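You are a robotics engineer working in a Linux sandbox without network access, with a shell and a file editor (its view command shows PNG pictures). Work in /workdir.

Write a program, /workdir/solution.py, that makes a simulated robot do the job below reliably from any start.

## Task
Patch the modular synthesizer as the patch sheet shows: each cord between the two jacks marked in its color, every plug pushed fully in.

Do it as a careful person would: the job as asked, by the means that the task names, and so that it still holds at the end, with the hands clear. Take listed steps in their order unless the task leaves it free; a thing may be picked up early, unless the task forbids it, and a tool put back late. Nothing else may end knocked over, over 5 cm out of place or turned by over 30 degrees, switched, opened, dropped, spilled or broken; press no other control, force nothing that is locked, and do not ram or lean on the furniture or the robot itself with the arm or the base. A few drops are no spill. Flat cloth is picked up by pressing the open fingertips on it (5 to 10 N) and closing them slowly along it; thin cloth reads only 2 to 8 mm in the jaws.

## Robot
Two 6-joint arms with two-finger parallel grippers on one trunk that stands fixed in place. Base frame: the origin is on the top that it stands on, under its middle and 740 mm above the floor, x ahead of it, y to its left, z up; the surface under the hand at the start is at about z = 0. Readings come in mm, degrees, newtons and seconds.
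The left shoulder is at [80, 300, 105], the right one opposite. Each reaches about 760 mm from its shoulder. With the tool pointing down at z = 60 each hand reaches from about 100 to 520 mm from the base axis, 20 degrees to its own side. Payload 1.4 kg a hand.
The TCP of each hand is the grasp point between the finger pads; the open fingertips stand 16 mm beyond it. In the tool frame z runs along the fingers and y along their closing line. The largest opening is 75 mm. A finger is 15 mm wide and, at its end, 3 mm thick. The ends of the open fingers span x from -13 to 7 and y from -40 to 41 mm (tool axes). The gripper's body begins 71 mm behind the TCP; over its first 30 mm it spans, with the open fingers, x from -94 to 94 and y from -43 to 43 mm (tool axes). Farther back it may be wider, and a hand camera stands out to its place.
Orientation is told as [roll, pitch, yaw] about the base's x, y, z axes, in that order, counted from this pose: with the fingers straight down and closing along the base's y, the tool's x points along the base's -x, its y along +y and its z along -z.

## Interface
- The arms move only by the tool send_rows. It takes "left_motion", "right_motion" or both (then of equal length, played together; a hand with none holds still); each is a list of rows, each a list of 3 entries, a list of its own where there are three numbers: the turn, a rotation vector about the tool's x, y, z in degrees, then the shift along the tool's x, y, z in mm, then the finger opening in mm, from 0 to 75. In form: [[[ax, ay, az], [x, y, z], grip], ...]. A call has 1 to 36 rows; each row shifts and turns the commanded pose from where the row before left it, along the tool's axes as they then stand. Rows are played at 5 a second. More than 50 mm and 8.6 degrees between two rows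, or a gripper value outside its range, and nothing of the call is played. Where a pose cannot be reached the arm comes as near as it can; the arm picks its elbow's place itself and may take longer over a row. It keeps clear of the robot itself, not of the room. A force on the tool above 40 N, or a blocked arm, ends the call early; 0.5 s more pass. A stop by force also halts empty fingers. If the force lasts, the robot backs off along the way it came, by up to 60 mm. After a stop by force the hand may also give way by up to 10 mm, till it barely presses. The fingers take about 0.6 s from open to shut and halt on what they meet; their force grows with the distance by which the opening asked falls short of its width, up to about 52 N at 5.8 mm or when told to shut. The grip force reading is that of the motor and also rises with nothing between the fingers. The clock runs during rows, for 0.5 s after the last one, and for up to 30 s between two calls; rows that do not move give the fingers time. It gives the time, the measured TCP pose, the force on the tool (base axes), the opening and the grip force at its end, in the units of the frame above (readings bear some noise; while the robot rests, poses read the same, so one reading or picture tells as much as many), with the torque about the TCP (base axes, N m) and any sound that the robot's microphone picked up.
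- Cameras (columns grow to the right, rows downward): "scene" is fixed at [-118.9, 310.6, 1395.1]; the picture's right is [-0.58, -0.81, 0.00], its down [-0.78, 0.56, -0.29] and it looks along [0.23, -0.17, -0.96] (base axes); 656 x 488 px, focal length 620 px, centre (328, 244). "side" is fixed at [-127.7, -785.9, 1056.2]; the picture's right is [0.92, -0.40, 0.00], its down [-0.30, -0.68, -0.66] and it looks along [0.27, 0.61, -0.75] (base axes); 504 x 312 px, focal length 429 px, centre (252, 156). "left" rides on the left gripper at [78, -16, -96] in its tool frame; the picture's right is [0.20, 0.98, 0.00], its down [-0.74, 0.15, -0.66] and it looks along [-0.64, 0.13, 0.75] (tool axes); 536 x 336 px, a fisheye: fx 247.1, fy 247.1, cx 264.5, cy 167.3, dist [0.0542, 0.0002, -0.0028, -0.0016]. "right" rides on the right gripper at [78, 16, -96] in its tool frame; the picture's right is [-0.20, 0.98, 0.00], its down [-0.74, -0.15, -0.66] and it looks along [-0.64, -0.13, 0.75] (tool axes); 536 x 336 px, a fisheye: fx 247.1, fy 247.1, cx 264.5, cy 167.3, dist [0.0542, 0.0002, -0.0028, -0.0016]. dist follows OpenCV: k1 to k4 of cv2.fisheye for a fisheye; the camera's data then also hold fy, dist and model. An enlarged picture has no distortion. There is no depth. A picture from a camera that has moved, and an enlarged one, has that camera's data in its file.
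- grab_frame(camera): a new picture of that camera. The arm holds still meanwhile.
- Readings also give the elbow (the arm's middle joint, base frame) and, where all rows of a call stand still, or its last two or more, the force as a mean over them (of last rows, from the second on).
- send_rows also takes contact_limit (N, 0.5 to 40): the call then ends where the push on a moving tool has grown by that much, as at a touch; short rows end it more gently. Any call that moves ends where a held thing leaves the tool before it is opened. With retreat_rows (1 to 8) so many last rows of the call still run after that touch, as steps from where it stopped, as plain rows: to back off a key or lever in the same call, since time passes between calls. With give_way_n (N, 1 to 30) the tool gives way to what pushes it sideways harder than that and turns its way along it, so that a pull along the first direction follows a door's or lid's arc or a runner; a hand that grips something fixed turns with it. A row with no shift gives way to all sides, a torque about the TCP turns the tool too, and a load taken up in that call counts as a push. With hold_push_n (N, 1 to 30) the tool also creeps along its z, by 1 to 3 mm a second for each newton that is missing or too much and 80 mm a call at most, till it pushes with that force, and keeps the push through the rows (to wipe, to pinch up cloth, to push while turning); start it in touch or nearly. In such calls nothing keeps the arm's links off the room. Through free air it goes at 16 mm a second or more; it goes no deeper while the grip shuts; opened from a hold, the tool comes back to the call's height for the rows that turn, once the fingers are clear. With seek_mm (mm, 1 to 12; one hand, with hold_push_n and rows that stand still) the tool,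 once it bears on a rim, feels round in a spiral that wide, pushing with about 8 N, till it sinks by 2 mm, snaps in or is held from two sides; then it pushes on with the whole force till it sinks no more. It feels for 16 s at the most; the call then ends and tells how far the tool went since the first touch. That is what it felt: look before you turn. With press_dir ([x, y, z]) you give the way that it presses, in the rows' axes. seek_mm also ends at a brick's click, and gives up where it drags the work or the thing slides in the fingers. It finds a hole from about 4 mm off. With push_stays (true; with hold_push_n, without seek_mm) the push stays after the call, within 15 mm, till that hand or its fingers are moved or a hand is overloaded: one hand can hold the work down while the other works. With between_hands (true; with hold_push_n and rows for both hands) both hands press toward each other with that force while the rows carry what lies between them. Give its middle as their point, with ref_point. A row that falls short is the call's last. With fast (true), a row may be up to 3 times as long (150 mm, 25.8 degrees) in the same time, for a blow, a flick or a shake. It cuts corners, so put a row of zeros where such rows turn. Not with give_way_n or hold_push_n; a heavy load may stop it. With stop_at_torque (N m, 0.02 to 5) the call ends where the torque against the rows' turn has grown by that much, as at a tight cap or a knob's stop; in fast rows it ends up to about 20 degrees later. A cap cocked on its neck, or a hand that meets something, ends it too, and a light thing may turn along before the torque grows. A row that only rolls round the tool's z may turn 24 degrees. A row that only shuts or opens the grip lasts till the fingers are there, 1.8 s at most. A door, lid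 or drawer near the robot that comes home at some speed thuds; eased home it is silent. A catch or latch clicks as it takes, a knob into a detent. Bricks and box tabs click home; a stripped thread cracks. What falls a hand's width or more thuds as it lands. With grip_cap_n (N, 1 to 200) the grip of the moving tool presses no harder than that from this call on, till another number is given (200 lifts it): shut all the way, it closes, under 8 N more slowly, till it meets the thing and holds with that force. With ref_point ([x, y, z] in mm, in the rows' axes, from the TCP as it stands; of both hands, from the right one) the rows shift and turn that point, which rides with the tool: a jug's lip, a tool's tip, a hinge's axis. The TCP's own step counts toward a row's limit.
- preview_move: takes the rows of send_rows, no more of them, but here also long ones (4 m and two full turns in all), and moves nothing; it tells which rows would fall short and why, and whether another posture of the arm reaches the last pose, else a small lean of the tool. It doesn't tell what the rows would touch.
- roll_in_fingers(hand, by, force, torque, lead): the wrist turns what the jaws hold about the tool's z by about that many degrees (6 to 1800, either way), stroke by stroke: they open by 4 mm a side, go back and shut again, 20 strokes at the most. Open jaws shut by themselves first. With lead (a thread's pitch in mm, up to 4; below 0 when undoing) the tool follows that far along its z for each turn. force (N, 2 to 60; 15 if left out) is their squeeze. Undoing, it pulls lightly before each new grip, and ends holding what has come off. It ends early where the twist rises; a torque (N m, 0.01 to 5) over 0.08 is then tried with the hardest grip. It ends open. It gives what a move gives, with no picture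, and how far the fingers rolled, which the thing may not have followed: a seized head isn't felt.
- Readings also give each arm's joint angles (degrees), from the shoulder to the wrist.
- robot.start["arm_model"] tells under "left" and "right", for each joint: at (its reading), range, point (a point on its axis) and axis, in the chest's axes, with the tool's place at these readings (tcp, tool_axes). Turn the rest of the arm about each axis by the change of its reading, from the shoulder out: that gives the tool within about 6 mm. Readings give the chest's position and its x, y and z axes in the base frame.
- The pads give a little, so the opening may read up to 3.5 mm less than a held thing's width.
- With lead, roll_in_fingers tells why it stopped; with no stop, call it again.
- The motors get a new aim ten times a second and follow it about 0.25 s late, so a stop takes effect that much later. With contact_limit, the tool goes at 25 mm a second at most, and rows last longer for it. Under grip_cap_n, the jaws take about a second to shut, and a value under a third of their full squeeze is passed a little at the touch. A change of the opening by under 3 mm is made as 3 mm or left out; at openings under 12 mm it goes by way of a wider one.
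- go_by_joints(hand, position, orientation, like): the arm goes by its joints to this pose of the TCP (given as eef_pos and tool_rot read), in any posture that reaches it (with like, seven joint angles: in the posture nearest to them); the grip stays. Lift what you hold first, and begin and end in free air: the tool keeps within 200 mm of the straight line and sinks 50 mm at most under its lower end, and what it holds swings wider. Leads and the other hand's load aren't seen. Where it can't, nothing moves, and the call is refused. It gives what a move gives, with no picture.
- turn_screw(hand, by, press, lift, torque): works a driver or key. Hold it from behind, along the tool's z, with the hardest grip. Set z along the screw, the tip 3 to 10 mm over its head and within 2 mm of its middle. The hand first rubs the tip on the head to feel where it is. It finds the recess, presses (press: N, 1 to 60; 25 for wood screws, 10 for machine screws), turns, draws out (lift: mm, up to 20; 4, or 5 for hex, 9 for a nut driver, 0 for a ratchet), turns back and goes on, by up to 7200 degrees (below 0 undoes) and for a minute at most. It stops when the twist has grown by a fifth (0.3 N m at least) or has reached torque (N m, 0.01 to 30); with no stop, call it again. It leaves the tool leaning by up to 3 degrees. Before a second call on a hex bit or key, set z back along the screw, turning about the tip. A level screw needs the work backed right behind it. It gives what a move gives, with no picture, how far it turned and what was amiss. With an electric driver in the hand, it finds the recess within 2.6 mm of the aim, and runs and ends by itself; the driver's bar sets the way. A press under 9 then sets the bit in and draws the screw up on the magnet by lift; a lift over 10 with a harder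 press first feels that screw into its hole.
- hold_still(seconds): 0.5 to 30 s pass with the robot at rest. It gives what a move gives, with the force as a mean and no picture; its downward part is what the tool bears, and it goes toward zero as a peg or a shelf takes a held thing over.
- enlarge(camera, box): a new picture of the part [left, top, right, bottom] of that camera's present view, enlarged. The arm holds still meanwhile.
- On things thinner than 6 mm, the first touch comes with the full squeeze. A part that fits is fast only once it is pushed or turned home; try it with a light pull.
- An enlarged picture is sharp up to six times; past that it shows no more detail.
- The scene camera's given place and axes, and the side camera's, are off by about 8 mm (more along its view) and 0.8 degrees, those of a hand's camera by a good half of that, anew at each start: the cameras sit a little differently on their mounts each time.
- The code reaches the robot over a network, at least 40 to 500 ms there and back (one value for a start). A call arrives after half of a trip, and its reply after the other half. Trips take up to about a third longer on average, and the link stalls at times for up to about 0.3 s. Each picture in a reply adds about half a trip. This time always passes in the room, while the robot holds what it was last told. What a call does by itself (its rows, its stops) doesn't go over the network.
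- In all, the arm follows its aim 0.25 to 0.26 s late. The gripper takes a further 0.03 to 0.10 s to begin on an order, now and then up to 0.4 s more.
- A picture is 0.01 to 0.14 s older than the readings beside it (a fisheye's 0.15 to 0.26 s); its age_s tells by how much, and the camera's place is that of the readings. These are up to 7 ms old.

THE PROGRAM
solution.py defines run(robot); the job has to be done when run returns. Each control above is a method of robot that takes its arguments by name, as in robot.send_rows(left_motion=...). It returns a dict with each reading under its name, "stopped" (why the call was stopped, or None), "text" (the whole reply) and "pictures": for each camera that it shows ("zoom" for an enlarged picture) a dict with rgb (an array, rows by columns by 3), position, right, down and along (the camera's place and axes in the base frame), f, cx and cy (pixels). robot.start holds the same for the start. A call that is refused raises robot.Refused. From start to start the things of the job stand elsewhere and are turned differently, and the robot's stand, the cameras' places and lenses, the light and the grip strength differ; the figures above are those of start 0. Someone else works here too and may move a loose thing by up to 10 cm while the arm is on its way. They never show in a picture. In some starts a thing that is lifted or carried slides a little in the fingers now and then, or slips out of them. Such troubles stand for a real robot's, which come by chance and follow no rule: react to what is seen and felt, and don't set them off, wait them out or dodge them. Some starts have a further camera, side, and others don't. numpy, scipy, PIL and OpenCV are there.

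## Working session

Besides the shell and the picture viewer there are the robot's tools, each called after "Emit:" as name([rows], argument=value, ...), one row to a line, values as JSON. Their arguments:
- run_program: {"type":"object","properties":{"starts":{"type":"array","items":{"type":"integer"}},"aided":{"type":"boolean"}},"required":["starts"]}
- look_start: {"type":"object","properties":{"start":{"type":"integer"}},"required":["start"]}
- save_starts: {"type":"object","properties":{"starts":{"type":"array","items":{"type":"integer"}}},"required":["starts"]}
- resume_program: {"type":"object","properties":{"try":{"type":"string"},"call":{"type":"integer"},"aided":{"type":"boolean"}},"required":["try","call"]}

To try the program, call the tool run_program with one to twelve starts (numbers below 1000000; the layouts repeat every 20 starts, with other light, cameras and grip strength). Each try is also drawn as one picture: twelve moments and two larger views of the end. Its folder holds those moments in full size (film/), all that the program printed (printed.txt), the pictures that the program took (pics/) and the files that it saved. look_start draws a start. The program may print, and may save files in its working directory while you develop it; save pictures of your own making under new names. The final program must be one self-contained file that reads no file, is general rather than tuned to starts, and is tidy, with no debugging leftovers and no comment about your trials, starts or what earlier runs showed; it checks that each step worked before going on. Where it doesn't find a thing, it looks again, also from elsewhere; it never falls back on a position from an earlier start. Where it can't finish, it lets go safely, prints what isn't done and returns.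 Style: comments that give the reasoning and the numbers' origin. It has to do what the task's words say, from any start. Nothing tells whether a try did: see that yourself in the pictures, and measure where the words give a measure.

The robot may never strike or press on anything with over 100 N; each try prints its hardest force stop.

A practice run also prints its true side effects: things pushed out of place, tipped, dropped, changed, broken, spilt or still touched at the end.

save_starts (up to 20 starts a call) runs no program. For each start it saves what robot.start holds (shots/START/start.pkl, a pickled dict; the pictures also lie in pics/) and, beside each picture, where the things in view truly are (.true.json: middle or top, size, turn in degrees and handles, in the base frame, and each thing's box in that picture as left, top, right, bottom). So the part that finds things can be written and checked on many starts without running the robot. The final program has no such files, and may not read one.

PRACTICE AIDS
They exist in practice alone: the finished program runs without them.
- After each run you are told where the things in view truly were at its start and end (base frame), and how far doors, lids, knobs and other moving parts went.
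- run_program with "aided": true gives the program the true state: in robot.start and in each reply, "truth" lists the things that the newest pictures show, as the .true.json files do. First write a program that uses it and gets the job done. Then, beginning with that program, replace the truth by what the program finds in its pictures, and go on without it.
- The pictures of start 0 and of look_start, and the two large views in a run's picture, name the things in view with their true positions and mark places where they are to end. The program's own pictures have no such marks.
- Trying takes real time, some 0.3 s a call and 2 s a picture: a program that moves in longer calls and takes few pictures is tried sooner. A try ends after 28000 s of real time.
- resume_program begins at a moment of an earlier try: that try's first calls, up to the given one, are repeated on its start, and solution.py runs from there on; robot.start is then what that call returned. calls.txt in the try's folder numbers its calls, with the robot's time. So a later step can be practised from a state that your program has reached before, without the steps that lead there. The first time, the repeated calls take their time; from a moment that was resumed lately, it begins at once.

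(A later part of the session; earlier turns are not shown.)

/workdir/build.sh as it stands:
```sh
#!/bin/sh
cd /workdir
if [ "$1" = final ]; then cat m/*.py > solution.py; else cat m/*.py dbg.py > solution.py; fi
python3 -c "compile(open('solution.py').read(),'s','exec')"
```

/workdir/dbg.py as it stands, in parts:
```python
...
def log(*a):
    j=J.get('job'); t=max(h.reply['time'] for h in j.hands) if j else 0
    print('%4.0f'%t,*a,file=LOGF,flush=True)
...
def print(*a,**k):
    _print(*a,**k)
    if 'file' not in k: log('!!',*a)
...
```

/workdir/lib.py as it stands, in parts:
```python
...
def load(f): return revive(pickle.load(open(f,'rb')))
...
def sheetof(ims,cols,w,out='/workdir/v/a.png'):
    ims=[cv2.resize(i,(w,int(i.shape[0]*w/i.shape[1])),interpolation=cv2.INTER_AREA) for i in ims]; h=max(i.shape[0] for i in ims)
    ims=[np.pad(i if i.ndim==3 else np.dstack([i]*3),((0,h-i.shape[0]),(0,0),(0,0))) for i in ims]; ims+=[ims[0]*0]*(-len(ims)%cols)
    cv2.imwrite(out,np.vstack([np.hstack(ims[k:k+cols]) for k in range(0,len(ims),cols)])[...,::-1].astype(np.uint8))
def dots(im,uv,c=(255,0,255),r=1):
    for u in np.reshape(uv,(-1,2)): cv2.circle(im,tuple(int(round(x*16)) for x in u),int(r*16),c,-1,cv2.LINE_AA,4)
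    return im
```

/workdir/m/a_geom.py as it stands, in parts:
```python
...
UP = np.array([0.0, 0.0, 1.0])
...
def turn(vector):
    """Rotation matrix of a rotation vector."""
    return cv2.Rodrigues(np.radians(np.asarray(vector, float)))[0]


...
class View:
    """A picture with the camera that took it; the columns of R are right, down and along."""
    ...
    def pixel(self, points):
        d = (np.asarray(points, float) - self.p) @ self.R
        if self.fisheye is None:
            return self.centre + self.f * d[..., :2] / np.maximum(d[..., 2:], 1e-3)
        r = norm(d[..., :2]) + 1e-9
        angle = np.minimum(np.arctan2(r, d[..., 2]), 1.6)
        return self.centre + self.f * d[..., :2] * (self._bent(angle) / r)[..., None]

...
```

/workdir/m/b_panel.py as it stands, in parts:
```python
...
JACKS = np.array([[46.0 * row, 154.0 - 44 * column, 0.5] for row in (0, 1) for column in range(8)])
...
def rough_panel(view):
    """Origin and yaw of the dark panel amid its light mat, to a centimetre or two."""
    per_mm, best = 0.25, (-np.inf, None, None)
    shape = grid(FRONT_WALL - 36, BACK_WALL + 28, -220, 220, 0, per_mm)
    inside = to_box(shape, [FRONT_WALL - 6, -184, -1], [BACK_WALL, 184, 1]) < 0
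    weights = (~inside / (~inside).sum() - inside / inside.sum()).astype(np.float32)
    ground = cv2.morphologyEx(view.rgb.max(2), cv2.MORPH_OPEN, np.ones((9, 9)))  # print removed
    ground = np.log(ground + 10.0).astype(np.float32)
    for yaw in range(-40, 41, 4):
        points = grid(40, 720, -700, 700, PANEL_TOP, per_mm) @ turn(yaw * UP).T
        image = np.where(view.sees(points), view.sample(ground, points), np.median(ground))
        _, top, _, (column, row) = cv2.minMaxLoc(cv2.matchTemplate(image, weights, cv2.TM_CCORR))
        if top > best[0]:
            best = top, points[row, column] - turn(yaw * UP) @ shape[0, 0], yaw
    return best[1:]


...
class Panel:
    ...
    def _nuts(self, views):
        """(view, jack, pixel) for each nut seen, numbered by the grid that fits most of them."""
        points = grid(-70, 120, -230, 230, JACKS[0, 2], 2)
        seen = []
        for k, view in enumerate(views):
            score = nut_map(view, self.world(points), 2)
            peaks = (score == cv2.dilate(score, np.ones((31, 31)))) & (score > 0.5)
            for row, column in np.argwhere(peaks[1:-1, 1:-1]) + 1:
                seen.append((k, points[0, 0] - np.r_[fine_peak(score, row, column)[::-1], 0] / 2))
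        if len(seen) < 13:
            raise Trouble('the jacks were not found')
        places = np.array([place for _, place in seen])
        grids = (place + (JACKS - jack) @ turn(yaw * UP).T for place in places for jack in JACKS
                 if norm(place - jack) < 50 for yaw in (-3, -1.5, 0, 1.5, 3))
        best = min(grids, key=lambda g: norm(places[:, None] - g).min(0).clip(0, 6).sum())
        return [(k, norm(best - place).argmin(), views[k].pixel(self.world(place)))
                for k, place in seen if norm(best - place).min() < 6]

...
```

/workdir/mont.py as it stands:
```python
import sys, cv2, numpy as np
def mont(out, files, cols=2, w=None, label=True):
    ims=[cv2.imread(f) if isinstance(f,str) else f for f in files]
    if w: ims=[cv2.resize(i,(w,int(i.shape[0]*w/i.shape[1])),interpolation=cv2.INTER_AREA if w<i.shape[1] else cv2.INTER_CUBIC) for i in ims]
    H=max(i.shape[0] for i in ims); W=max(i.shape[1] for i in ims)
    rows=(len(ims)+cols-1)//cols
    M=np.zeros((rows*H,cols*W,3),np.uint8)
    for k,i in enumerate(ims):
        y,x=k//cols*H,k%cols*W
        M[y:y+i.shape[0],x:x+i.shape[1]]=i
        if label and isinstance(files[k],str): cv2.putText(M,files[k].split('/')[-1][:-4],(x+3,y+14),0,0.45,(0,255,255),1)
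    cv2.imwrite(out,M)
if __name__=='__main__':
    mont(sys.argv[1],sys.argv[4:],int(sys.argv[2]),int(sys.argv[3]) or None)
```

```bash
cd /workdir; cat m/f_plan.py
```

```text
# --------------------------------------------------------------------------------- the planning

PINCH = np.array([-3.0, 0, 9])  # where in the tool the pads hold a barrel that lies on the mat
UPRIGHT = 67.0  # the angle from the tool's x to a plug that has been swung upright
SWING_LEAN = 90 - UPRIGHT  # so the tool leans this much while it holds a plug vertical
PARKED = np.array([-105.0, 10, 80, 75, 90, 0])  # outward, out of the fixed camera's way
LOOSE_CORD = 265.0  # farther than this from its other end, a cord's end drags that along
FINGER_SHAPE = [  # z in the tool, the two edges' x, thickness
    (16, -6, 5, 3), (4, -17, 7, 5), (-10, -30, 9, 7), (-28, -50, 10, 13), (-46, -94, 10, 19)]


def tool_axes(azimuth, lean, roll=0.0):
    """The tool with its x (camera side) toward the azimuth, the fingers leaning that way."""
    x, z = heading(azimuth, lean), heading(azimuth, lean - 90)
    return turn(roll * heading(azimuth)) @ np.stack([x, np.cross(z, x), z], 1)


def angle_in_fingers(held):
    return np.degrees(np.arctan2(held.way[2], held.way[0]))


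def gripper_points(hand, opening):
    """Points all over the fingers, the gripper's body and the camera, in the tool's frame."""
    fingers = [[x, side * (opening / 2 + thick), z] for z, back, front, thick in FINGER_SHAPE
               for x in np.linspace(back, front, 4) for side in (-1, 1)]
    body = list(itertools.product((-96, -43, 10), (-43, 43), (-65, -100)))
    camera = hand.mount_p + [13, 0, -15] + 12 * np.array(list(itertools.product((-1, 1), repeat=3)))
    return np.vstack([fingers, body, camera])


def shortfall(value, wanted):
    return max(wanted - value, 0.0)


@dataclass
class Choice:
    """One way to do a step: the poses that have to be reached, the first being the working one."""
    cost: float
    poses: list
    opening: float = 2 * BARREL_RADIUS


class Planner:
    """Chooses how a hand takes, swings, inserts or lays down a plug among the things there are."""

    def __init__(self, panel, hands, sheet):
        self.panel, self.hands, self.sheet = panel, hands, sheet
        self.standing = {}  # jack: colour
        self.loose, self.views = [], []

    def floor_under(self, points):
        on = self.panel.local(points)
        on_mat = to_box(on[..., :2], [MAT_FRONT, -MAT_HALF_WIDTH], [MAT_BACK, MAT_HALF_WIDTH]) < 0
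        return MAT_TOP * on_mat

    def clearance(self, points):
        """The least distance of points from the synthesizer, its plugs and the sheet."""
        gaps = [self.panel.distance(points)]
        for jack in self.standing:
            foot = self.panel.world(JACKS[jack])
            gaps.append(to_segment(points, foot, foot + (PLUG_END - COLLAR) * UP) - BARREL_RADIUS)
        along, up = unit(self.sheet[0] - self.sheet[7]), unit(self.sheet[8] - self.sheet[0])
        on_sheet = (points - self.sheet[:8].mean(0)) @ np.array([along, up, np.cross(along, up)]).T
        gaps.append(to_box(on_sheet, [-220, -130, -5], [220, 210, 5]))
        return np.min(gaps)

    def own_clearance(self, hand, q, opening):
        """The gripper's distance from its own upper arm, the arms' feet and the mast."""
        p, R, joints, _ = hand.chain.forward(q)
        points = p + gripper_points(hand, opening) @ R.T
        gaps = [to_segment(points, joints[1], joints[2]) - 35,
                to_segment(points, 0 * UP, 900 * UP) - 40]
        for foot in (other.chain.points[0] * [1, 1, 0] for other in self.hands):
            gaps.append(to_segment(points, foot, foot + 105 * UP) - 50)
        return np.min(gaps)

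    def cheapest(self, hand, choices):
        """The best choice within reach; being near a joint's end or the robot itself costs."""
        best, foot = None, hand.chain.points[0]
        for choice in sorted(choices, key=lambda c: c.cost):
            if best and choice.cost >= best.cost:
                break
            p, R = choice.poses[0]
            twist = wrapped(azimuth_of(-R[:, 0]) - azimuth_of(p - foot))
            wrist = p + R @ [-46, 0, -165]
            if abs(twist) > 150 or norm(wrist - hand.chain.points[1]) > 600:
                continue  # plainly out of reach
            try:
                joints = [hand.joints_for(p, R, margin=3)]
                joints += [hand.joints_for(*pose, joints[0], 3) for pose in choice.poses[1:]]
            except Unreachable:
                continue
            gap = min(self.own_clearance(hand, q, choice.opening) for q in joints)
            choice.cost += shortfall(min(map(hand.room, joints)), 10) + 0.5 * shortfall(gap, 40)
            if gap > 15 and (best is None or choice.cost < best.cost):
                best = choice
        return best

    def _grip_at(self, hand, plug, R, opening, others):
        """The choice of having the pads on this plug's barrel; None if they hit something."""
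        p = plug.middle - R @ PINCH
        points = p + gripper_points(hand, opening) @ R.T
        on_panel = self.panel.distance(plug.middle - 7 * UP) < 4 and plug.middle[2] > PANEL_TOP
        floor = PANEL_TOP + 1 if on_panel else self.floor_under(plug.middle)
        lift = max(floor - points[:8, 2].min(), 0)
        p, points = p + lift * UP, points + lift * UP
        gap = min(self.clearance(points[points[:, 2] > floor + 6]),
                  points[32:, 2].min() - floor - 10)
        if gap < 0 or lift > 5:
            return None
        nudge = min([to_segment(points, *other.at([0, PLUG_END])).min() for other in others
                     if norm(other.middle - plug.middle) > 10], default=99) - BARREL_RADIUS
        cost = 2 * shortfall(gap, 8) + shortfall(nudge, 5) + max(lift - 1, 0) + (30 - opening) / 2
        return Choice(cost, [(p, R), (p + 25 * UP, R)], opening)

    def grasp(self, hand, plug, backward=False):
        """How to take a plug: camera side toward its tip, or toward its cord if backward."""
        steep = abs(plug.way[2]) > 0.9  # then it can be taken from any side
        azimuths = range(0, 360, 20) if steep else [azimuth_of(plug.way) + 180 * backward]
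        liked = -SWING_LEAN if steep else 0 if backward else 12
        choices = []
        for azimuth, lean, roll, opening in itertools.product(
                azimuths, (12, 6, 0, -8, -16, -25), (0,) if steep else (0, -8, 8, -18, 18, -30, 30),
                (30, 23)):
            R = tool_axes(azimuth, lean, roll)
            R = turn(np.degrees(np.cross(R[:, 1], -plug.way * (R[:, 1] @ plug.way)))) @ R
            choice = self._grip_at(hand, plug, R, opening, self.loose)
            if choice:
                choice.cost += 0.3 * abs(lean - liked) + 0.2 * abs(roll)
                choices.append(choice)
        return self.cheapest(hand, choices)

    def swing(self, hand, held, other_end):
        """Where to swing a plug upright: poses along the arc, then one to see it against the mat.

        The tip goes down behind the back wall and stays there while the hand comes up over it.
        """
        start = angle_in_fingers(held)
        lean = max(SWING_LEAN, 35 - start)
        reach = norm((held.at(0) - PINCH)[::2])
        choices = []
        for y, slant in itertools.product(range(-160, 161, 20), (0, -12, 12, -24, 24)):
            azimuth = azimuth_of(-self.panel.R[:, 0]) + slant
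            tip = self.panel.world([BACK_WALL + SHAFT_RADIUS, y, -16])
            poses = []
            for angle, tilt in zip(np.linspace(start + lean, 90, 3),
                                   np.linspace(lean, SWING_LEAN, 3)):
                R = tool_axes(azimuth, -tilt)
                poses.append((tip - reach * heading(azimuth, -angle) - R @ PINCH, R))
            poses.append((poses[-1][0] - 12 * heading(azimuth) + 40 * UP, R))
            points = poses[0][0] + gripper_points(hand, 14) @ poses[0][1].T
            # Cords arch about 50 mm over their plugs, and the camera should stay out of them.
            arches = [norm(points[-8:].mean(0) - self.panel.world(JACKS[jack] + [25, 0, 70]))
                      for jack in self.standing]
            cost = (0.15 * abs(slant) + 0.1 * shortfall(min(arches, default=99), 90)
                    + 0.15 * max(norm((tip - other_end)[:2]) - 190, 0))
            if self.clearance(points) > 3:
                choices.append(Choice(cost, poses))
        return self.cheapest(hand, choices)

    def insertion(self, hand, held, jack):
        """How to hold a plug vertical over a jack: poses with the tip at its mouth, in and over."""
        hole, choices = self.panel.world(JACKS[jack]), []
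        for slant in range(-90, 91, 10):
            R = tool_axes(azimuth_of(-self.panel.R[:, 0]) + slant, angle_in_fingers(held) - 90)
            R = turn(np.degrees(np.cross(R @ held.way, -UP))) @ R
            poses = [(hole + height * UP - R @ held.at(0), R) for height in (0, -COLLAR, 18)]
            gap = self.clearance(poses[1][0] + gripper_points(hand, 26) @ R.T)
            if gap > 1:
                choices.append(Choice(0.08 * abs(slant) + shortfall(gap, 8), poses))
        return self.cheapest(hand, choices)

    def whole_cost(self, hand, plug, jack, other_end):
        """Of one hand taking this plug all the way into this jack; infinite if it can't."""
        upright, lying = (Plug(plug.colour, PINCH, heading(0, a)) for a in (UPRIGHT, 10))
        cost = 0.0
        for step in (lambda: self.grasp(hand, plug), lambda: self.insertion(hand, upright, jack),
                     lambda: self.swing(hand, lying, other_end)):
            choice = step()
            if choice is None:
                return np.inf
            cost += choice.cost
        return cost

    def laying(self, hand, held, spot):
        """How to lay a held plug down as the spot shows, as nearly level as the tool allows."""
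        angle = angle_in_fingers(held)
        backward = abs(angle) > 90
        lean = np.clip(wrapped(angle + 180 * backward), -25, 20)
        choices = []
        for ease, roll in itertools.product((0, 10), (0, -8, 8, -18, 18)):
            R = tool_axes(azimuth_of(spot.way) + 180 * backward, lean - ease, roll)
            droop = max(-(R @ held.way)[2] * MIDDLE + SHAFT_RADIUS - BARREL_RADIUS, 0)
            place = Plug(spot.colour, spot.middle + droop * UP, spot.way)
            choice = self._grip_at(hand, place, R, 26, [])
            if choice:
                choice.cost += 0.2 * abs(roll) + 0.3 * ease
                choices.append(choice)
        return self.cheapest(hand, choices)

    def spots(self, plug, near):
        """Free places on the mat for a plug, those near a point and clear of cords first."""
        places = [(x, side * y) for x in (10, 60, 110) for y in range(238, 420, 20)
                  for side in (-1, 1)] + [(FRONT_WALL - 33, y) for y in range(-240, 241, 40)]
        others = [other for other in self.loose if norm(other.middle - plug.middle) > 1]
        cords = [np.max([tint_of(view, c) for c in COLOURS if c != plug.colour], 0)
                 for view in self.views]
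        found = []
        for (x, y), slant in itertools.product(places, range(-120, 121, 30)):
            spot = Plug(plug.colour, self.panel.world([x, y, MAT_TOP + BARREL_RADIUS - PANEL_TOP]),
                        self.panel.R @ heading(180 + slant))
            line = spot.at(np.arange(0, PLUG_END + 25, 3))
            gap = min([to_segment(line, *other.at([0, PLUG_END])).min() for other in others],
                      default=99)
            if gap < 27 or self.panel.distance(line).min() < 22 or \
                    not self.floor_under(line[:24]).all():
                continue
            covered = max(((view.sample(image, line[None]) > 0.15) & view.sees(line)).sum()
                          for view, image in zip(self.views, cords))
            found.append((norm((spot.middle - near)[:2]) + 0.4 * abs(slant) + 15 * covered, spot))
        return [spot for _, spot in sorted(found, key=lambda pair: pair[0])]
```

```bash
cd /workdir; cat m/g_job.py; cat runs/014_start0/calls.txt | cut -c1-200; python3 mont.py v/a.png 2 600 runs/014_start0/pics/007_scene.png runs/014_start0/pics/008_zoom.png runs/014_start0/pics/009_zoom.png runs/014_start0/pics/000_side.png
```

```text
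# -------------------------------------------------------------------------------------- the job

LIGHT_GRIP, FULL_GRIP = 6, 200  # a plug turns between the pads under the light one
FREE_HEIGHT = 190.0  # empty fingertips pass over the cords' arches
CARRY_HEIGHT = 120.0  # a carried plug passes over the standing ones, and hardly pulls on its cord
FINE = (3, 1.5, 0.8, 0.4, 0.25)  # edge widths for fitting a plug in a hand's enlarged picture


class Job:
    def __init__(self, robot):
        self.robot = robot
        self.hands = [Hand(robot, side) for side in ('left', 'right')]
        self.scene = View(robot.start['pictures']['scene'])
        self.panel = self.plan = None
        self.patch = {}  # colour: its two jacks
        self.seated = set()  # jacks
        self.held = None  # the plug in the fingers, in the tool's frame
        self.staged = set()  # colours whose second plug has been brought nearer

    # ---- getting about

    def lifted(self, hand, p, R, height, near=None):
        """Joints for this pose raised to a height, the fingers tipped outward if need be."""
        p = p + shortfall(p[2], height) * UP
        across = unit(np.cross(p - hand.chain.points[0], UP))
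        for tip in range(0, 70, 6):
            try:
                return hand.joints_for(p, turn(tip * across) @ R, near, 3)
            except Unreachable:
                pass
        raise Unreachable('no way up')

    def travel_height(self, R):
        if self.held is None:
            return FREE_HEIGHT + 16
        return CARRY_HEIGHT + max(-(R @ self.held.at(0))[2], 16)

    def rise(self, hand):
        p, R = hand.pose()
        if p[2] < self.travel_height(R) - 5:
            top = self.lifted(hand, p, R, self.travel_height(R), hand.q)
            hand.follow(self.straight(hand, hand.q, top), free=False)

    @staticmethod
    def straight(hand, start, end):
        try:
            return hand.line_path(start, hand.pose(end))
        except Unreachable:
            return list(np.linspace(start, end, 7)[1:])

    def travel(self, hand, p, R, **options):
        """Straight up, across above everything, and straight down to a pose."""
        for other in self.hands:
            if other is not hand:
                self.park(other)
        goal = hand.joints_for(p, R)
        self.rise(hand)
        hand.swing(self.lifted(hand, p, R, self.travel_height(R), goal), rest=1, **options)
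        hand.follow(self.straight(hand, hand.q, goal))

    def park(self, hand):
        if np.abs(hand.q - PARKED).max() > 5:
            self.rise(hand)
            hand.swing(np.r_[hand.q[0], PARKED[1:5], hand.q[5] / 2], PARKED)

    # ---- looking

    def scene_at(self, point, radius):
        box = self.scene.box_round(point, radius, False)
        view = View(self.robot.enlarge(camera='scene', box=box)['pictures']['zoom'])
        return view.moved(self.panel.camera_error) if self.panel else view

    def find_panel(self):
        for radius in (130, 160, 200):
            self.scene = View(self.robot.grab_frame(camera='scene')['pictures']['scene'])
            origin, yaw = rough_panel(self.scene)
            views = [self.scene_at(origin + turn(yaw * UP) @ [50, y, 0], radius) for y in (95, -95)]
            try:
                return Panel(views, origin, yaw)
            except Trouble:
                continue
        raise Trouble('the synthesizer was not found')

    def calibrate(self, hand):
        """Look at the panel from unlike postures until the arm's errors are known."""
        foot = hand.chain.points[0]
        nearest = np.clip(self.panel.local(foot)[1], -70, 70)
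        for x, y, twist, lean in ((70, 0, 0, 12), (60, 50, -35, 20), (70, -50, 35, 20),
                                  (60, 0, 0, 40), (90, 30, -60, 10), (50, -30, 20, 30),
                                  (40, 60, 20, 35), (40, -60, -20, 35), (20, 0, -20, 45)):
            p = self.panel.world([x, nearest + y, 90])
            azimuth = 180 + 0.7 * azimuth_of(p - foot) + twist
            choice = self.plan.cheapest(hand, [Choice(more, [(p, tool_axes(azimuth, -lean - more))])
                                               for more in (0, 10, 20, 30)])
            if choice and len(hand.sightings) < 6:
                q = hand.joints_for(*choice.poses[0])
                if hand.sightings:
                    hand.swing(q)
                else:
                    self.travel(hand, *choice.poses[0], opening=30)
                hand.take_bearings(self.panel)
        if len(hand.sightings) < 3:
            raise Trouble(f'the {hand.side} camera did not find the panel')

    def sheet_views(self):
        """Views of the sheet: the fixed camera's, then a hand's from several places."""
        middle = self.panel.world([370, 0, 60])
        yield self.scene_at(middle, 260)
        hand = min(self.hands, key=lambda h: norm(h.chain.points[0] - middle))
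        for x, y, z, lean in ((110, 0, 170, 60), (60, 80, 200, 65), (60, -80, 200, 65),
                              (0, 0, 160, 70)):
            try:
                self.travel(hand, self.panel.world([x, y, z]), self.panel.R @ tool_axes(180, -lean))
            except Unreachable:
                continue
            yield hand.look_at(middle, 280)

    def hole(self, jack):
        return self.panel.world(JACKS[jack])

    def open_jacks(self, colour):
        return [jack for jack in self.patch[colour] if jack not in self.seated]

    def gather(self, views, colour):
        """The best sightings of a colour's loose plugs, one for each that is left."""
        plugs = []
        for view in views:
            # A standing plug is a coloured spot too.
            taken = [view.pixel(self.hole(jack) + 22 * UP) for jack in self.plan.standing
                     if self.plan.standing[jack] == colour]
            plugs += [plug for plug in lying_plugs(view, colour, self.panel) if all(
                norm(view.pixel(plug.middle) - uv) > 20 * view.f / norm(plug.middle - view.p)
                for uv in taken)]
        kept = []
        for plug in sorted(plugs, key=lambda plug: -plug.score):
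            if all(norm(plug.middle - other.middle) > 12 for other in kept):
                kept.append(plug)
        return kept[:len(self.open_jacks(colour))]

    def survey(self):
        """Find the loose plugs with the fixed camera."""
        for hand in self.hands:
            self.park(hand)
        self.plan.views = [self.scene_at(self.panel.world([80, y, -45]), 240)
                           for y in (390, 130, -130, -390)]
        self.plan.loose = [plug for colour in self.patch if self.open_jacks(colour)
                           for plug in self.gather(self.plan.views, colour)]

    def measure_held(self, hand, views, spread):
        """Fit the plug in the fingers to views that are placed in the tool's frame."""
        plug = fit_plug(views, self.held, np.array([0, 1.0, 0]), spread, FINE)
        if not 10 < hand.width < 17 or not is_seen(views[-1], plug):
            raise Trouble(f'the {plug.colour} plug is not in the fingers as it should be')
        self.held = plug

    def look_at_held(self, hand):
        p, R = hand.pose()
        view = hand.look_at(p + R @ self.held.at(34), 42)
        return view.placed((view.p - p) @ R, R.T @ view.R)

    # ---- handling a plug

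    def pick(self, hand, plug, backward=False):
        """Take a loose plug by its barrel with the light grip, and lift it a little."""
        def planned():
            choice = self.plan.grasp(hand, plug, backward)
            if choice is None:
                raise Trouble(f'the {plug.colour} plug cannot be taken where it lies')
            return choice

        # Two views from either side tell whether it lies flat or leans on something.
        choice, side, views = planned(), unit(np.cross(UP, plug.way)), []
        p, R = choice.poses[0]
        height = max(p[2] + 50, PANEL_TOP + 35)
        for shift in (25, -25):
            q = self.lifted(hand, p + shift * side, R, height)
            if views:
                hand.swing(q)
            else:
                self.travel(hand, *hand.pose(q), opening=choice.opening)
            views.append(hand.look_at(plug.at(40), 62))
        plug = fit_plug(views, plug, side, [6, 6, 8, 10, 15], (4, 2.5, 1.5, 0.8))
        if not any(is_seen(view, plug) for view in views):
            raise Trouble(f'the {plug.colour} plug is no longer where it was')
        choice = planned()
        p, R = choice.poses[0]
        hand.line((p + [0, 0, height - p[2]] - 25 * UP, R), (p + 22 * UP, R),
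                  opening=choice.opening)
        view = hand.look_at(plug.at(38), 48)
        seen = fit_plug([view], plug, side, [3, 3, 1.5, 3, 3], FINE[:4])
        if not is_seen(view, seen):
            raise Trouble(f'the {plug.colour} plug is no longer where it was')
        p = p + (seen.middle - plug.middle) * [1, 1, 0.5]
        hand.settle(p + 12 * UP, R, 1.2)
        hand.line((p - 1.5 * UP, R), step=7, free=False)
        hand.command(opening=0, rest=7, grip_cap_n=LIGHT_GRIP)
        self.held = Plug(plug.colour, PINCH, unit(seen.way @ R * [1, 0, 1]))
        hand.line((p + 25 * UP, R), free=False)
        self.measure_held(hand, [self.look_at_held(hand)], [3, 1, 1.5, 1.5, 3])

    def swing_upright(self, hand, other_end):
        """Turn the plug between the pads against the back wall, grip it hard and measure it."""
        choice = self.plan.swing(hand, self.held, other_end)
        if choice is None:
            raise Trouble('the back wall is out of reach')
        (p, R), *arc, _ = choice.poses
        toward = unit(R[:, 0] * [1, 1, 0])
        self.travel(hand, p - 12 * toward, R)
        hand.settle(p - 8 * toward, R, 1.5)
        p, R = arc[-1]
        hand.line(*[(P + 4 * toward, Q) for P, Q in choice.poses[:3]], step=6, free=False)
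        # The soft wrist trails by about a centimetre; go on until the hand is truly over the tip.
        beyond = 4.0
        for _ in range(3):
            short = (p - hand.pose()[0]) @ toward
            if short < 1.5:
                break
            beyond += short + 1
            hand.line((p + beyond * toward, R), step=6, free=False)
        hand.line((p - 12 * toward, R), free=False)
        hand.command(rest=4, grip_cap_n=FULL_GRIP)
        self.held = Plug(self.held.colour, PINCH + [0, 0, 2], heading(0, UPRIGHT - 3))
        views = []
        for height in (20, 38):
            hand.line((p - 12 * toward + height * UP, R))
            views.append(self.look_at_held(hand))
        self.measure_held(hand, views, [4, 1.2, 2.5, 2, 10])

    def insert(self, hand, jack):
        """Set the upright plug into a jack and push it home."""
        choice = self.plan.insertion(hand, self.held, jack)
        if choice is None:
            raise Trouble(f'{jack_name(jack)} is out of reach')
        p, R = choice.poses[0]
        self.travel(hand, p + 16 * UP, R)
        hand.take_bearings(self.panel)
        ahead, aside = unit(R[:, 0] * [1, 1, 0]), R[:, 1]
        # The camera judges least well how far the tip is from it, so try that way first.
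        for shift in (0, 2.5 * ahead, -2.5 * ahead, 2.5 * aside, -2.5 * aside, 5 * ahead,
                      -5 * ahead):
            hand.settle(p + shift + 4 * UP, R)
            hand.line((p + shift - 15 * UP, R), step=5, free=False)
            if hand.pose()[0][2] < p[2] - 7:
                return self.push_home(hand, jack)
            hand.line((p + shift + 6 * UP, R), free=False)
        raise Trouble(f'the plug did not enter {jack_name(jack)}')

    def push_home(self, hand, jack):
        """Push straight down until the plug snaps in, and let go of it.

        A command that merely lies below the plug would bend the soft wrist and jam the shaft,
        so each joint is given the very torque of a vertical push.
        """
        tip, colour = self.held.at(0), self.held.colour
        for forces in ((3, 6, 9), (9, 13, 17, 21, 24, 27), (27, 29, 31, 33)):
            heard = hand.command([hand.pushing(hand.q, tip, -force * UP) for force in forces])
            if 'snap' in heard:
                hand.command([hand.pushing(hand.q, tip, -24 * UP)])
                break
        hand.command(np.linspace(hand.aim_q, hand.q, 4)[1:])
        self.plan.standing[jack] = colour
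        self.let_go(hand, 26, 40)
        hand.take_bearings(self.panel)
        height = standing_height(hand.look_at(self.hole(jack) + 20 * UP, 40), colour,
                                 self.hole(jack))
        if height is None and 'snap' in heard or height is not None and height < 2.5:
            self.seated.add(jack)

    def let_go(self, hand, opening, up):
        hand.command(opening=opening, rest=4, grip_cap_n=FULL_GRIP)
        self.held = None
        p, R = hand.pose()
        hand.follow(self.straight(hand, hand.q, self.lifted(hand, p, R, p[2] + up, hand.q)),
                    free=False)

    def lay_down(self, hand, spot):
        choice = self.plan.laying(hand, self.held, spot)
        if choice is None:
            raise Trouble('no place to lay the plug')
        p, R = choice.poses[0]
        self.travel(hand, p + 20 * UP, R)
        hand.settle(p + 10 * UP, R, 2)
        hand.line((p, R), step=5, free=False)
        self.let_go(hand, 26, 30)

    def bring(self, plug, jack, other_end, gain=-np.inf):
        """Lay a plug where a hand can take it to its jack, nearer to other_end by gain."""
        grasps = [(choice.cost + 20 * backward, hand, backward) for hand in self.hands
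                  for backward in (False, True)
                  for choice in [self.plan.grasp(hand, plug, backward)] if choice]
        for spot in self.plan.spots(plug, other_end)[:150]:
            if norm(plug.middle - other_end) - norm(spot.middle - other_end) < gain:
                continue
            for _, hand, backward in sorted(grasps, key=lambda grasp: grasp[0]):
                held = Plug(plug.colour, PINCH, heading(180 * backward, 0 if backward else 8))
                if self.plan.laying(hand, held, spot) and any(
                        self.plan.whole_cost(h, spot, jack, other_end) < 45 for h in self.hands):
                    self.pick(hand, plug, backward)
                    hand.command(rest=3, grip_cap_n=FULL_GRIP)
                    self.lay_down(hand, spot)
                    return True
        return False

    def advance(self, colour):
        """Do the next thing that this cord needs."""
        plugs = [plug for plug in self.plan.loose if plug.colour == colour]
        if not plugs:
            raise Trouble(f'no loose {colour} plug was found')
        # The nearer jack comes first, and gets the farther plug: so the other is not dragged.
        jacks = sorted(self.open_jacks(colour), key=lambda j: norm(self.hole(j) - plugs[0].middle))
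        hole = self.hole(jacks[0])
        plugs.sort(key=lambda plug: -norm(plug.middle - hole))
        if len(plugs) == 2 and colour not in self.staged and \
                norm(plugs[1].middle - hole) > LOOSE_CORD:
            self.staged.add(colour)
            if self.bring(plugs[1], jacks[1], hole, 40):
                return
        for plug in plugs:
            ends = [other.at(PLUG_END) for other in plugs if other is not plug] + \
                [self.hole(jack) for jack in self.patch[colour] if jack in self.seated] + [hole]
            costs = [self.plan.whole_cost(hand, plug, jacks[0], ends[0]) for hand in self.hands]
            if np.isfinite(min(costs)):
                hand = self.hands[np.argmin(costs)]
                self.pick(hand, plug)
                self.swing_upright(hand, ends[0])
                return self.insert(hand, jacks[0])
            if self.bring(plug, jacks[0], hole if len(jacks) == 2 else ends[0]):
                return
        raise Trouble(f'the {colour} plug cannot be reached')

    def recover(self):
        """After trouble: lay down what is still held, and get the fingers open and clear."""
        for hand in self.hands:
            if self.held is not None and hand.opening == 0 and hand.width > 5:
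                for spot in self.plan.spots(self.held, hand.pose()[0]):
                    if self.plan.laying(hand, self.held, spot):
                        self.lay_down(hand, spot)
                        break
            if hand.opening == 0:
                self.let_go(hand, 26, 25)
        self.held = None

    def next_colour(self):
        """A cord that is half done; else the one nearest, so that none is drawn over another."""
        def rank(colour):
            plugs = [plug.middle for plug in self.plan.loose if plug.colour == colour]
            return len(self.open_jacks(colour)), min(map(self.panel.distance, plugs), default=999)
        return min((colour for colour in self.patch if self.open_jacks(colour)), key=rank)

    def prepare(self):
        for hand in self.hands:
            hand.swing(hand.q + [0, 0, -12, -8, 0, 0], PARKED)
        self.panel = self.find_panel()
        self.plan = Planner(self.panel, self.hands, self.panel.world(SHEET_DOTS + [350, 0, -61]))
        for hand in self.hands:
            self.calibrate(hand)
        for hand in self.hands:
            self.park(hand)
        reading = next(filter(None, (read_sheet(v, self.panel) for v in self.sheet_views())), None)
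        if reading is None:
            raise Trouble('the patch sheet could not be read')
        self.patch, self.plan.sheet = reading

    def work(self):
        self.prepare()
        for _ in range(26):
            if not any(map(self.open_jacks, self.patch)):
                break
            try:
                self.survey()
                self.advance(self.next_colour())
            except Trouble as trouble:
                print(f'Trying again: {trouble}.')
                self.recover()
        for hand in self.hands:
            self.park(hand)


def run(robot):
    Job(robot).work()
1 0.8 s go_by_joints
2 1.7 s go_by_joints
3 8.1 s send_rows
4 14.3 s send_rows
5 14.5 s grab_frame
6 14.9 s enlarge
7 15.1 s enlarge
8 15.4 s grab_frame
9 15.8 s enlarge
10 16.1 s enlarge
11 16.4 s grab_frame
12 16.8 s enlarge
13 16.9 s enlarge
```

View /workdir/v/a.png

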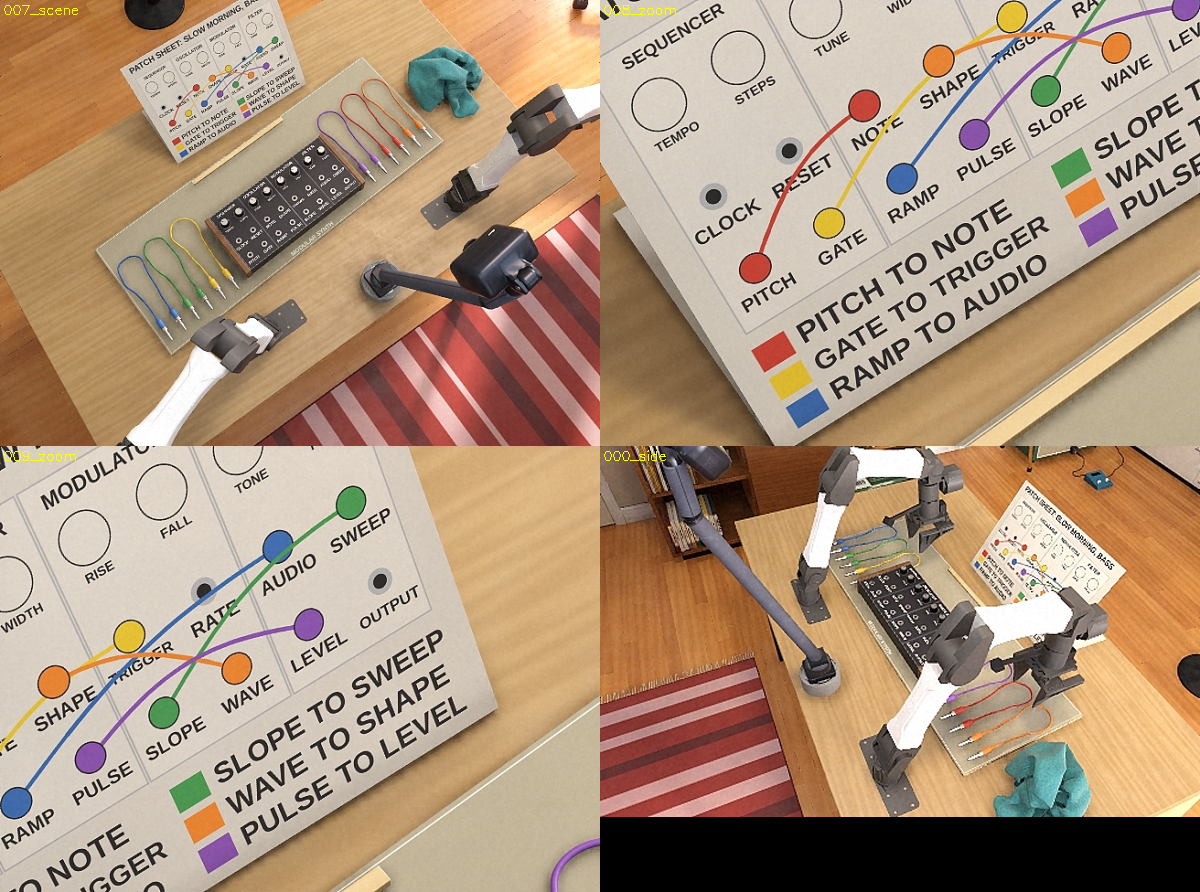

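```bash
cd /workdir; python3 - <<'E'
import re
s=open('m/b_panel.py').read()
s=s.replace("""    ground = cv2.morphologyEx(view.rgb.max(2), cv2.MORPH_OPEN, np.ones((9, 9)))  # print removed
    ground = np.log(ground + 10.0).astype(np.float32)
""","""    ground = np.log(cv2.medianBlur(view.rgb.max(2), 11) + 10.0).astype(np.float32)  # without print
""")
open('m/b_panel.py','w').write(s)
E
cat > t.py <<'E'
from lib import *
def pic(f):
    j=json.load(open(f.replace('.png','.json'))); j['rgb']=cv2.imread(f)[...,::-1].copy(); return j
print(json.load(open('runs/014_start0/pics/007_scene.json')))
fs=['runs/014_start0/pics/007_scene.png']
for d in sorted(glob.glob('runs/01[23]*')):
    fs+=sorted(glob.glob(d+'/pics/*scene.png'))[1:2]
ims=[]
for f in fs:
    v=View(pic(f)); o,y=rough_panel(v); print(f,o,y)
    ims.append(dots(v.rgb.copy(),v.pixel(o+JACKS@turn(y*UP).T),r=2))
sheetof(ims,4,400)
E
python3 t.py
```

```text
{'position': [-118.9, 310.6, 1395.1], 'right': [-0.5838, -0.8119, 0.0], 'down': [-0.7773, 0.5589, -0.289], 'along': [0.2346, -0.1687, -0.9573], 'f': 620.2, 'cx': 328.0, 'cy': 244.0, 'age_s': 0.071}
runs/014_start0/pics/007_scene.png [221.4  59.6  61. ] 4
runs/012_start1/pics/007_scene.png [237.  80.  61.] 0
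runs/013_start110/pics/007_scene.png [252.7 158.8  61. ] -4
runs/013_start133/pics/007_scene.png [221. 124.  61.] 0
runs/013_start155/pics/007_scene.png [253. 232.  61.] 0
runs/013_start177/pics/007_scene.png [237.7 115.7  61. ] -4
runs/013_start22/pics/007_scene.png [221.3 169.   61. ] -4
runs/013_start45/pics/007_scene.png [222.6  99.8  61. ] 4
runs/013_start66/pics/007_scene.png [205.  88.  61.] 0
runs/013_start88/pics/007_scene.png [265. 168.  61.] 0
```

View /workdir/v/a.png

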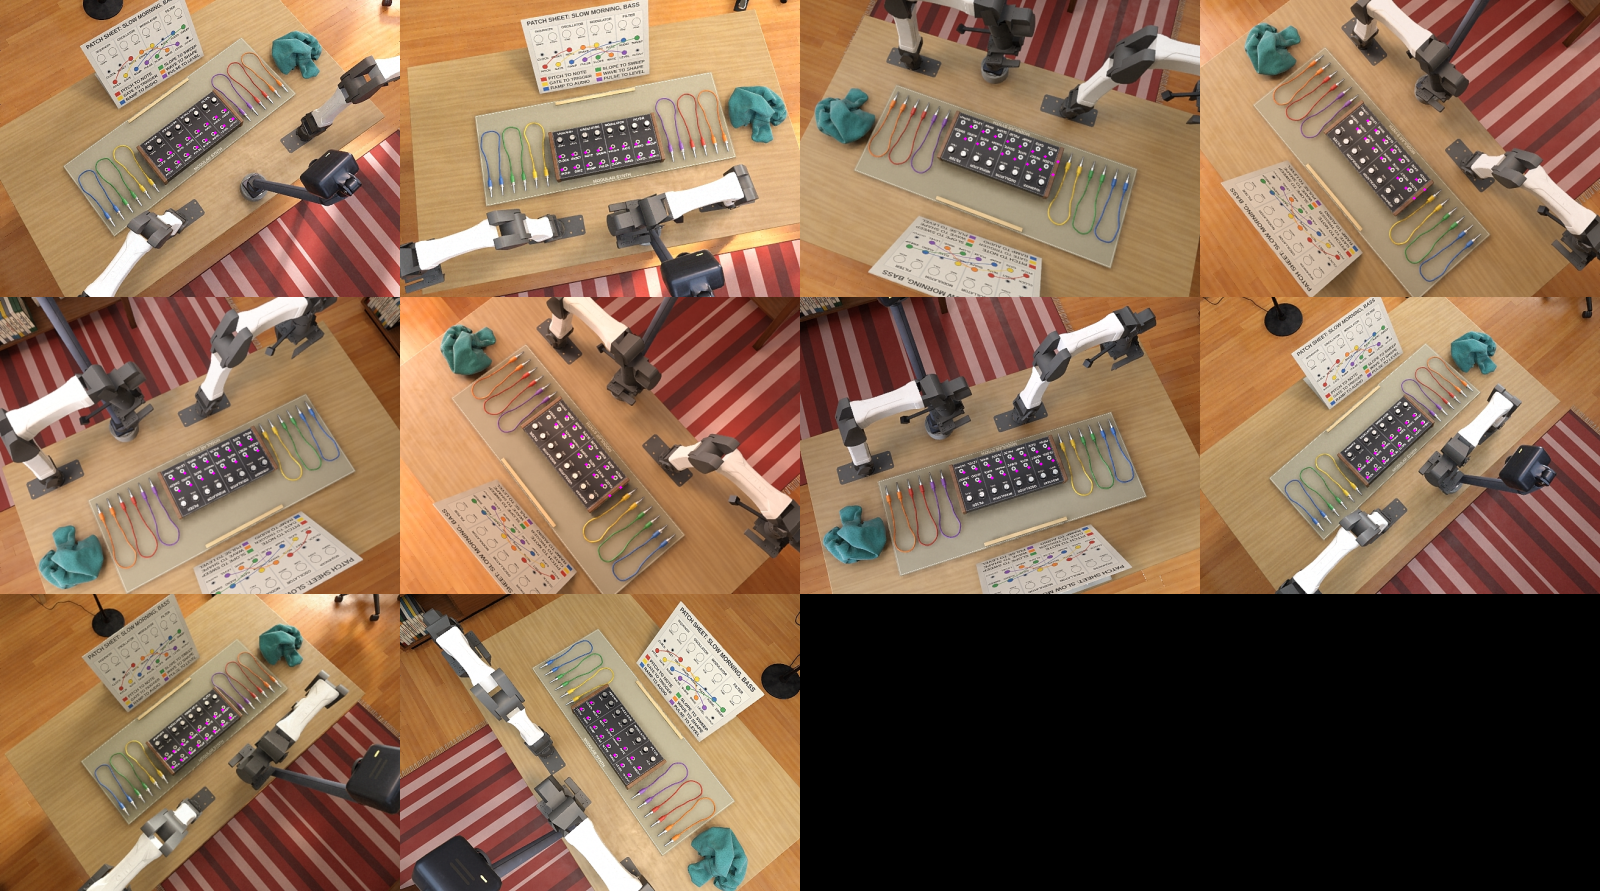

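```bash
cd /workdir; sed -i 's/if norm(place - jack) < 50 for yaw in (-3, -1.5, 0, 1.5, 3))/if norm(place - jack) < 65 for yaw in np.arange(-6, 7, 1.5))/' m/b_panel.py; ./build.sh
```

```text
(no output)
```

Emit:
run_program(starts=[0])

```text
start 0: the program ran to its end; ended at 453 s after 285 calls; force stops 0; side effects: none; picture: runs/015_start0/film.png
truly, at the start (base frame, mm): red patch cord middle [389.0, -239.0, 12.0]; red patch plug middle [259.0, -228.0, 16.0], turned -86.0 degrees; red patch plug middle [262.0, -268.0, 16.0], turned -86.0 degrees; yellow patch cord middle [348.0, 330.0, 12.0]; yellow patch plug middle [218.0, 341.0, 16.0], turned -86.0 degrees; yellow patch plug middle [221.0, 301.0, 16.0], turned -86.0 degrees; blue patch cord middle [336.0, 490.0, 12.0]; blue patch plug middle [207.0, 500.0, 16.0], turned -86.0 degrees; blue patch plug middle [210.0, 461.0, 16.0], turned -86.0 degrees; green patch cord middle [342.0, 410.0, 12.0]; green patch plug middle [213.0, 421.0, 16.0], turned -86.0 degrees; green patch plug middle [215.0, 381.0, 16.0], turned -86.0 degrees; orange patch cord middle [394.0, -318.0, 12.0]; orange patch plug middle [265.0, -308.0, 16.0], turned -86.0 degrees; orange patch plug middle [268.0, -347.0, 16.0], turned -86.0 degrees; purple patch cord middle [383.0, -159.0, 12.0]
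truly, at the end (base frame, mm): red patch cord middle [389.0, -239.0, 12.0]; red patch plug middle [259.0, -228.0, 16.0], turned -86.0 degrees; red patch plug middle [262.0, -268.0, 16.0], turned -86.0 degrees; yellow patch cord middle [239.0, 78.0, 140.0]; yellow patch plug middle [234.0, 186.0, 67.0], turned -100.0 degrees; yellow patch plug middle [290.0, 58.0, 67.0], turned 49.0 degrees; blue patch cord middle [336.0, 490.0, 12.0]; blue patch plug middle [207.0, 500.0, 16.0], turned -86.0 degrees; blue patch plug middle [210.0, 460.0, 16.0], turned -85.0 degrees; green patch cord middle [342.0, 410.0, 12.0]; green patch plug middle [213.0, 421.0, 16.0], turned -86.0 degrees; green patch plug middle [216.0, 381.0, 16.0], turned -86.0 degrees; orange patch cord middle [394.0, -318.0, 12.0]; orange patch plug middle [265.0, -308.0, 16.0], turned -86.0 degrees; orange patch plug middle [268.0, -347.0, 16.0], turned -86.0 degrees; purple patch cord middle [349.0, -78.0, 89.0]
Trying again: no loose purple plug was found.
Trying again: no loose purple plug was found.
Trying again: no loose purple plug was found.
Trying again: no loose purple plug was found.
Trying again: no loose purple plug was found.
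Trying again: no loose purple plug was found.
Trying again: no loose purple plug was found.
Trying again: no loose purple plug was found.
Trying again: no loose purple plug was found.
Trying again: no loose purple plug was found.
Trying again: no loose purple plug was found.
Trying again: no loose purple plug was found.
Trying again: no loose purple plug was found.
Trying again: no loose purple plug was found.
Trying again: no loose purple plug was found.
Trying again: no loose purple plug was found.
Trying again: no loose purple plug was found.
Trying again: no loose purple plug was found.
Trying again: no loose purple plug was found.
Trying again: no loose purple plug was found.
Trying again: no loose purple plug was found.
Trying again: no loose purple plug was found.
Trying again: no loose purple plug was found.
seated 3 real 506
```

```bash
cd /workdir; head -90 runs/015_start0/log.txt | cut -c1-170; ls runs/015_start0/*.jpg | head -40 | xargs -n1 basename | tr '\n' ' '
```

```text
  44 cal left 6 [236.  66.  61.]
  80 cal right 6 [236.  66.  61.]
  90 SURVEY 1 12 of 12 y[ 11 265 -45] az179 r-10 s0.32 y[ 11 224 -45] az178 r-9 s0.32 real 61
  90  pick left y[ 11 265 -45] az179 r-10 s0.32 False
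 106      fit 2 y[ 11 267 -44] az179 r-9 s0.37 seen [1, 1]
 109      fit 3 y[ 12 267 -44] az179 r-5 s0.34 seen [1]
 118      fit 4 y[-4.5  0.3  9.9] az2 r15 s0.22 seen [1]
 118  picked l p[ 13.5 267.8  -9.2] f[-0.7 -1.3 -1.3] w13.3
 139      fit 5 y[-6.   0.2 12.5] az1 r65 s0.21 seen [1, 1]
 139  swung l p[148.2  80.   78.6] f[-2.2  1.5 -2.8] w12.6 az 183
 139  insert 1
 152    settle [-0.1 -0.9 -0.5]
 154    push l p[ -9.8 110.7  47.6] f[ 1.5 -1.3  2.5] w12.6 az 183 tip [  1.6   1.  -11.6]
 158    heard  snap l p[-10.2 113.2  28.8] f[ 4.4 -2.1  9.3] w12.6
 164    height -0.5 6
 164    seated 1
 174 SURVEY 7 11 of 11 y[ 15 211 -45] az161 r-11 s0.34 real 148
 174  pick left y[ 15 211 -45] az161 r-11 s0.34 False
 188      fit 8 y[ 15 212 -44] az163 r-3 s0.41 seen [1, 1]
 191      fit 9 y[ 15 214 -44] az166 r-2 s0.36 seen [1]
 198      fit 10 y[-3.5 -0.3 12.1] az1 r3 s0.24 seen [1]
 198  picked l p[ 14.4 218.1  -9.5] f[ 0.3 -0.9 -1.7] w13.3
 220      fit 11 y[-5.2 -0.3 13.6] az1 r54 s0.23 seen [1, 1]
 220  swung l p[148.1   0.1  82.6] f[-2.   2.  -2.5] w12.6 az 184
 220  insert 12
 229    settle [ 0.1  0.2 -1.3]
 231    push l p[ 33.8 -21.3  48. ] f[-1.4 -0.2  6.7] w12.6 az 183 tip [  0.3   0.6 -10.3]
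 235    heard  snap l p[ 30.2 -17.9  26.9] f[ 2.3 -0.7 16.2] w12.6
 246    height 0.0 12
 246    seated 12
 258 SURVEY 13 10 of 10 p[  10 -265  -45] az179 r-0 s0.28 p[   9 -225  -45] az178 r3 s0.28 real 251
 258  pick right p[  10 -265  -45] az179 r-0 s0.28 False
 272      fit 14 p[   8 -264  -43] az180 r-4 s0.32 seen [1, 1]
 274      fit 15 p[   8 -264  -45] az180 r-3 s0.31 seen [1]
 283      fit 16 p[-5.  -0.9  9.1] az2 r16 s0.24 seen [1]
 283  picked r p[   7.9 -264.9   -9.9] f[ 1.2  0.3 -1.9] w13.6
 305      fit 17 p[-5.6  0.   9.9] az360 r67 s0.22 seen [1, 1]
 305  swung r p[ 147.3 -160.5   80. ] f[-2.5 -2.3 -1.5] w12.6 az 183
 305  insert 6
 314    settle [-0.1  0.2 -0.2]
 316    push r p[  -9.  -109.5   44.6] f[ 0.8 -0.8  3.7] w12.6 az 183 tip [  0.2   0.6 -12.8]
 322    heard  snap r p[ -11.6 -112.6   18.5] f[ 1.1  1.  27.4] w12.6
 329    height 0.0 18
 329    seated 6
 339 SURVEY 19 8 of 9 real 336
 339 !! Trying again: no loose purple plug was found.
 339 SURVEY 20 8 of 9 real 345
 339 !! Trying again: no loose purple plug was found.
 339 SURVEY 21 8 of 9 real 353
 339 !! Trying again: no loose purple plug was found.
 339 SURVEY 22 8 of 9 real 362
 339 !! Trying again: no loose purple plug was found.
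 339 SURVEY 23 8 of 9 real 369
 339 !! Trying again: no loose purple plug was found.
 339 SURVEY 24 8 of 9 real 378
 339 !! Trying again: no loose purple plug was found.
 339 SURVEY 25 8 of 9 real 385
 339 !! Trying again: no loose purple plug was found.
 339 SURVEY 26 8 of 9 real 392
 339 !! Trying again: no loose purple plug was found.
 339 SURVEY 27 8 of 9 real 400
 339 !! Trying again: no loose purple plug was found.
 339 SURVEY 28 8 of 9 real 408
 339 !! Trying again: no loose purple plug was found.
 339 SURVEY 29 8 of 9 real 417
 339 !! Trying again: no loose purple plug was found.
 339 SURVEY 30 8 of 9 real 425
 339 !! Trying again: no loose purple plug was found.
 339 SURVEY 31 8 of 9 real 432
 339 !! Trying again: no loose purple plug was found.
 339 SURVEY 32 8 of 9 real 439
 339 !! Trying again: no loose purple plug was found.
 339 SURVEY 33 8 of 9 real 446
 339 !! Trying again: no loose purple plug was found.
 339 SURVEY 34 8 of 9 real 453
 339 !! Trying again: no loose purple plug was found.
 339 SURVEY 35 8 of 9 real 460
 339 !! Trying again: no loose purple plug was found.
 339 SURVEY 36 8 of 9 real 467
 339 !! Trying again: no loose purple plug was found.
 339 SURVEY 37 8 of 9 real 475
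 339 !! Trying again: no loose purple plug was found.
 339 SURVEY 38 8 of 9 real 482
 339 !! Trying again: no loose purple plug was found.
 339 SURVEY 39 8 of 9 real 490
 339 !! Trying again: no loose purple plug was found.
 339 SURVEY 40 8 of 9 real 498
 339 !! Trying again: no loose purple plug was found.
 339 SURVEY 41 8 of 9 real 505
 339 !! Trying again: no loose purple plug was found.
d001_survey.jpg d002_fit.jpg d003_fit.jpg d004_fit.jpg d005_fit.jpg d006_stand.jpg d007_survey.jpg d008_fit.jpg d009_fit.jpg d010_fit.jpg d011_fit.jpg d012_stand.jpg d013_survey.jpg d014_fit.jpg d015_fit.jpg d016_fit.jpg d017_fit.jpg d018_stand.jpg d019_survey.jpg d020_survey.jpg d021_survey.jpg d022_survey.jpg d023_survey.jpg d024_survey.jpg d025_survey.jpg d026_survey.jpg d027_survey.jpg d028_survey.jpg d029_survey.jpg d030_survey.jpg d031_survey.jpg d032_survey.jpg d033_survey.jpg d034_survey.jpg d035_survey.jpg d036_survey.jpg d037_survey.jpg d038_survey.jpg d039_survey.jpg d040_survey.jpg 
```

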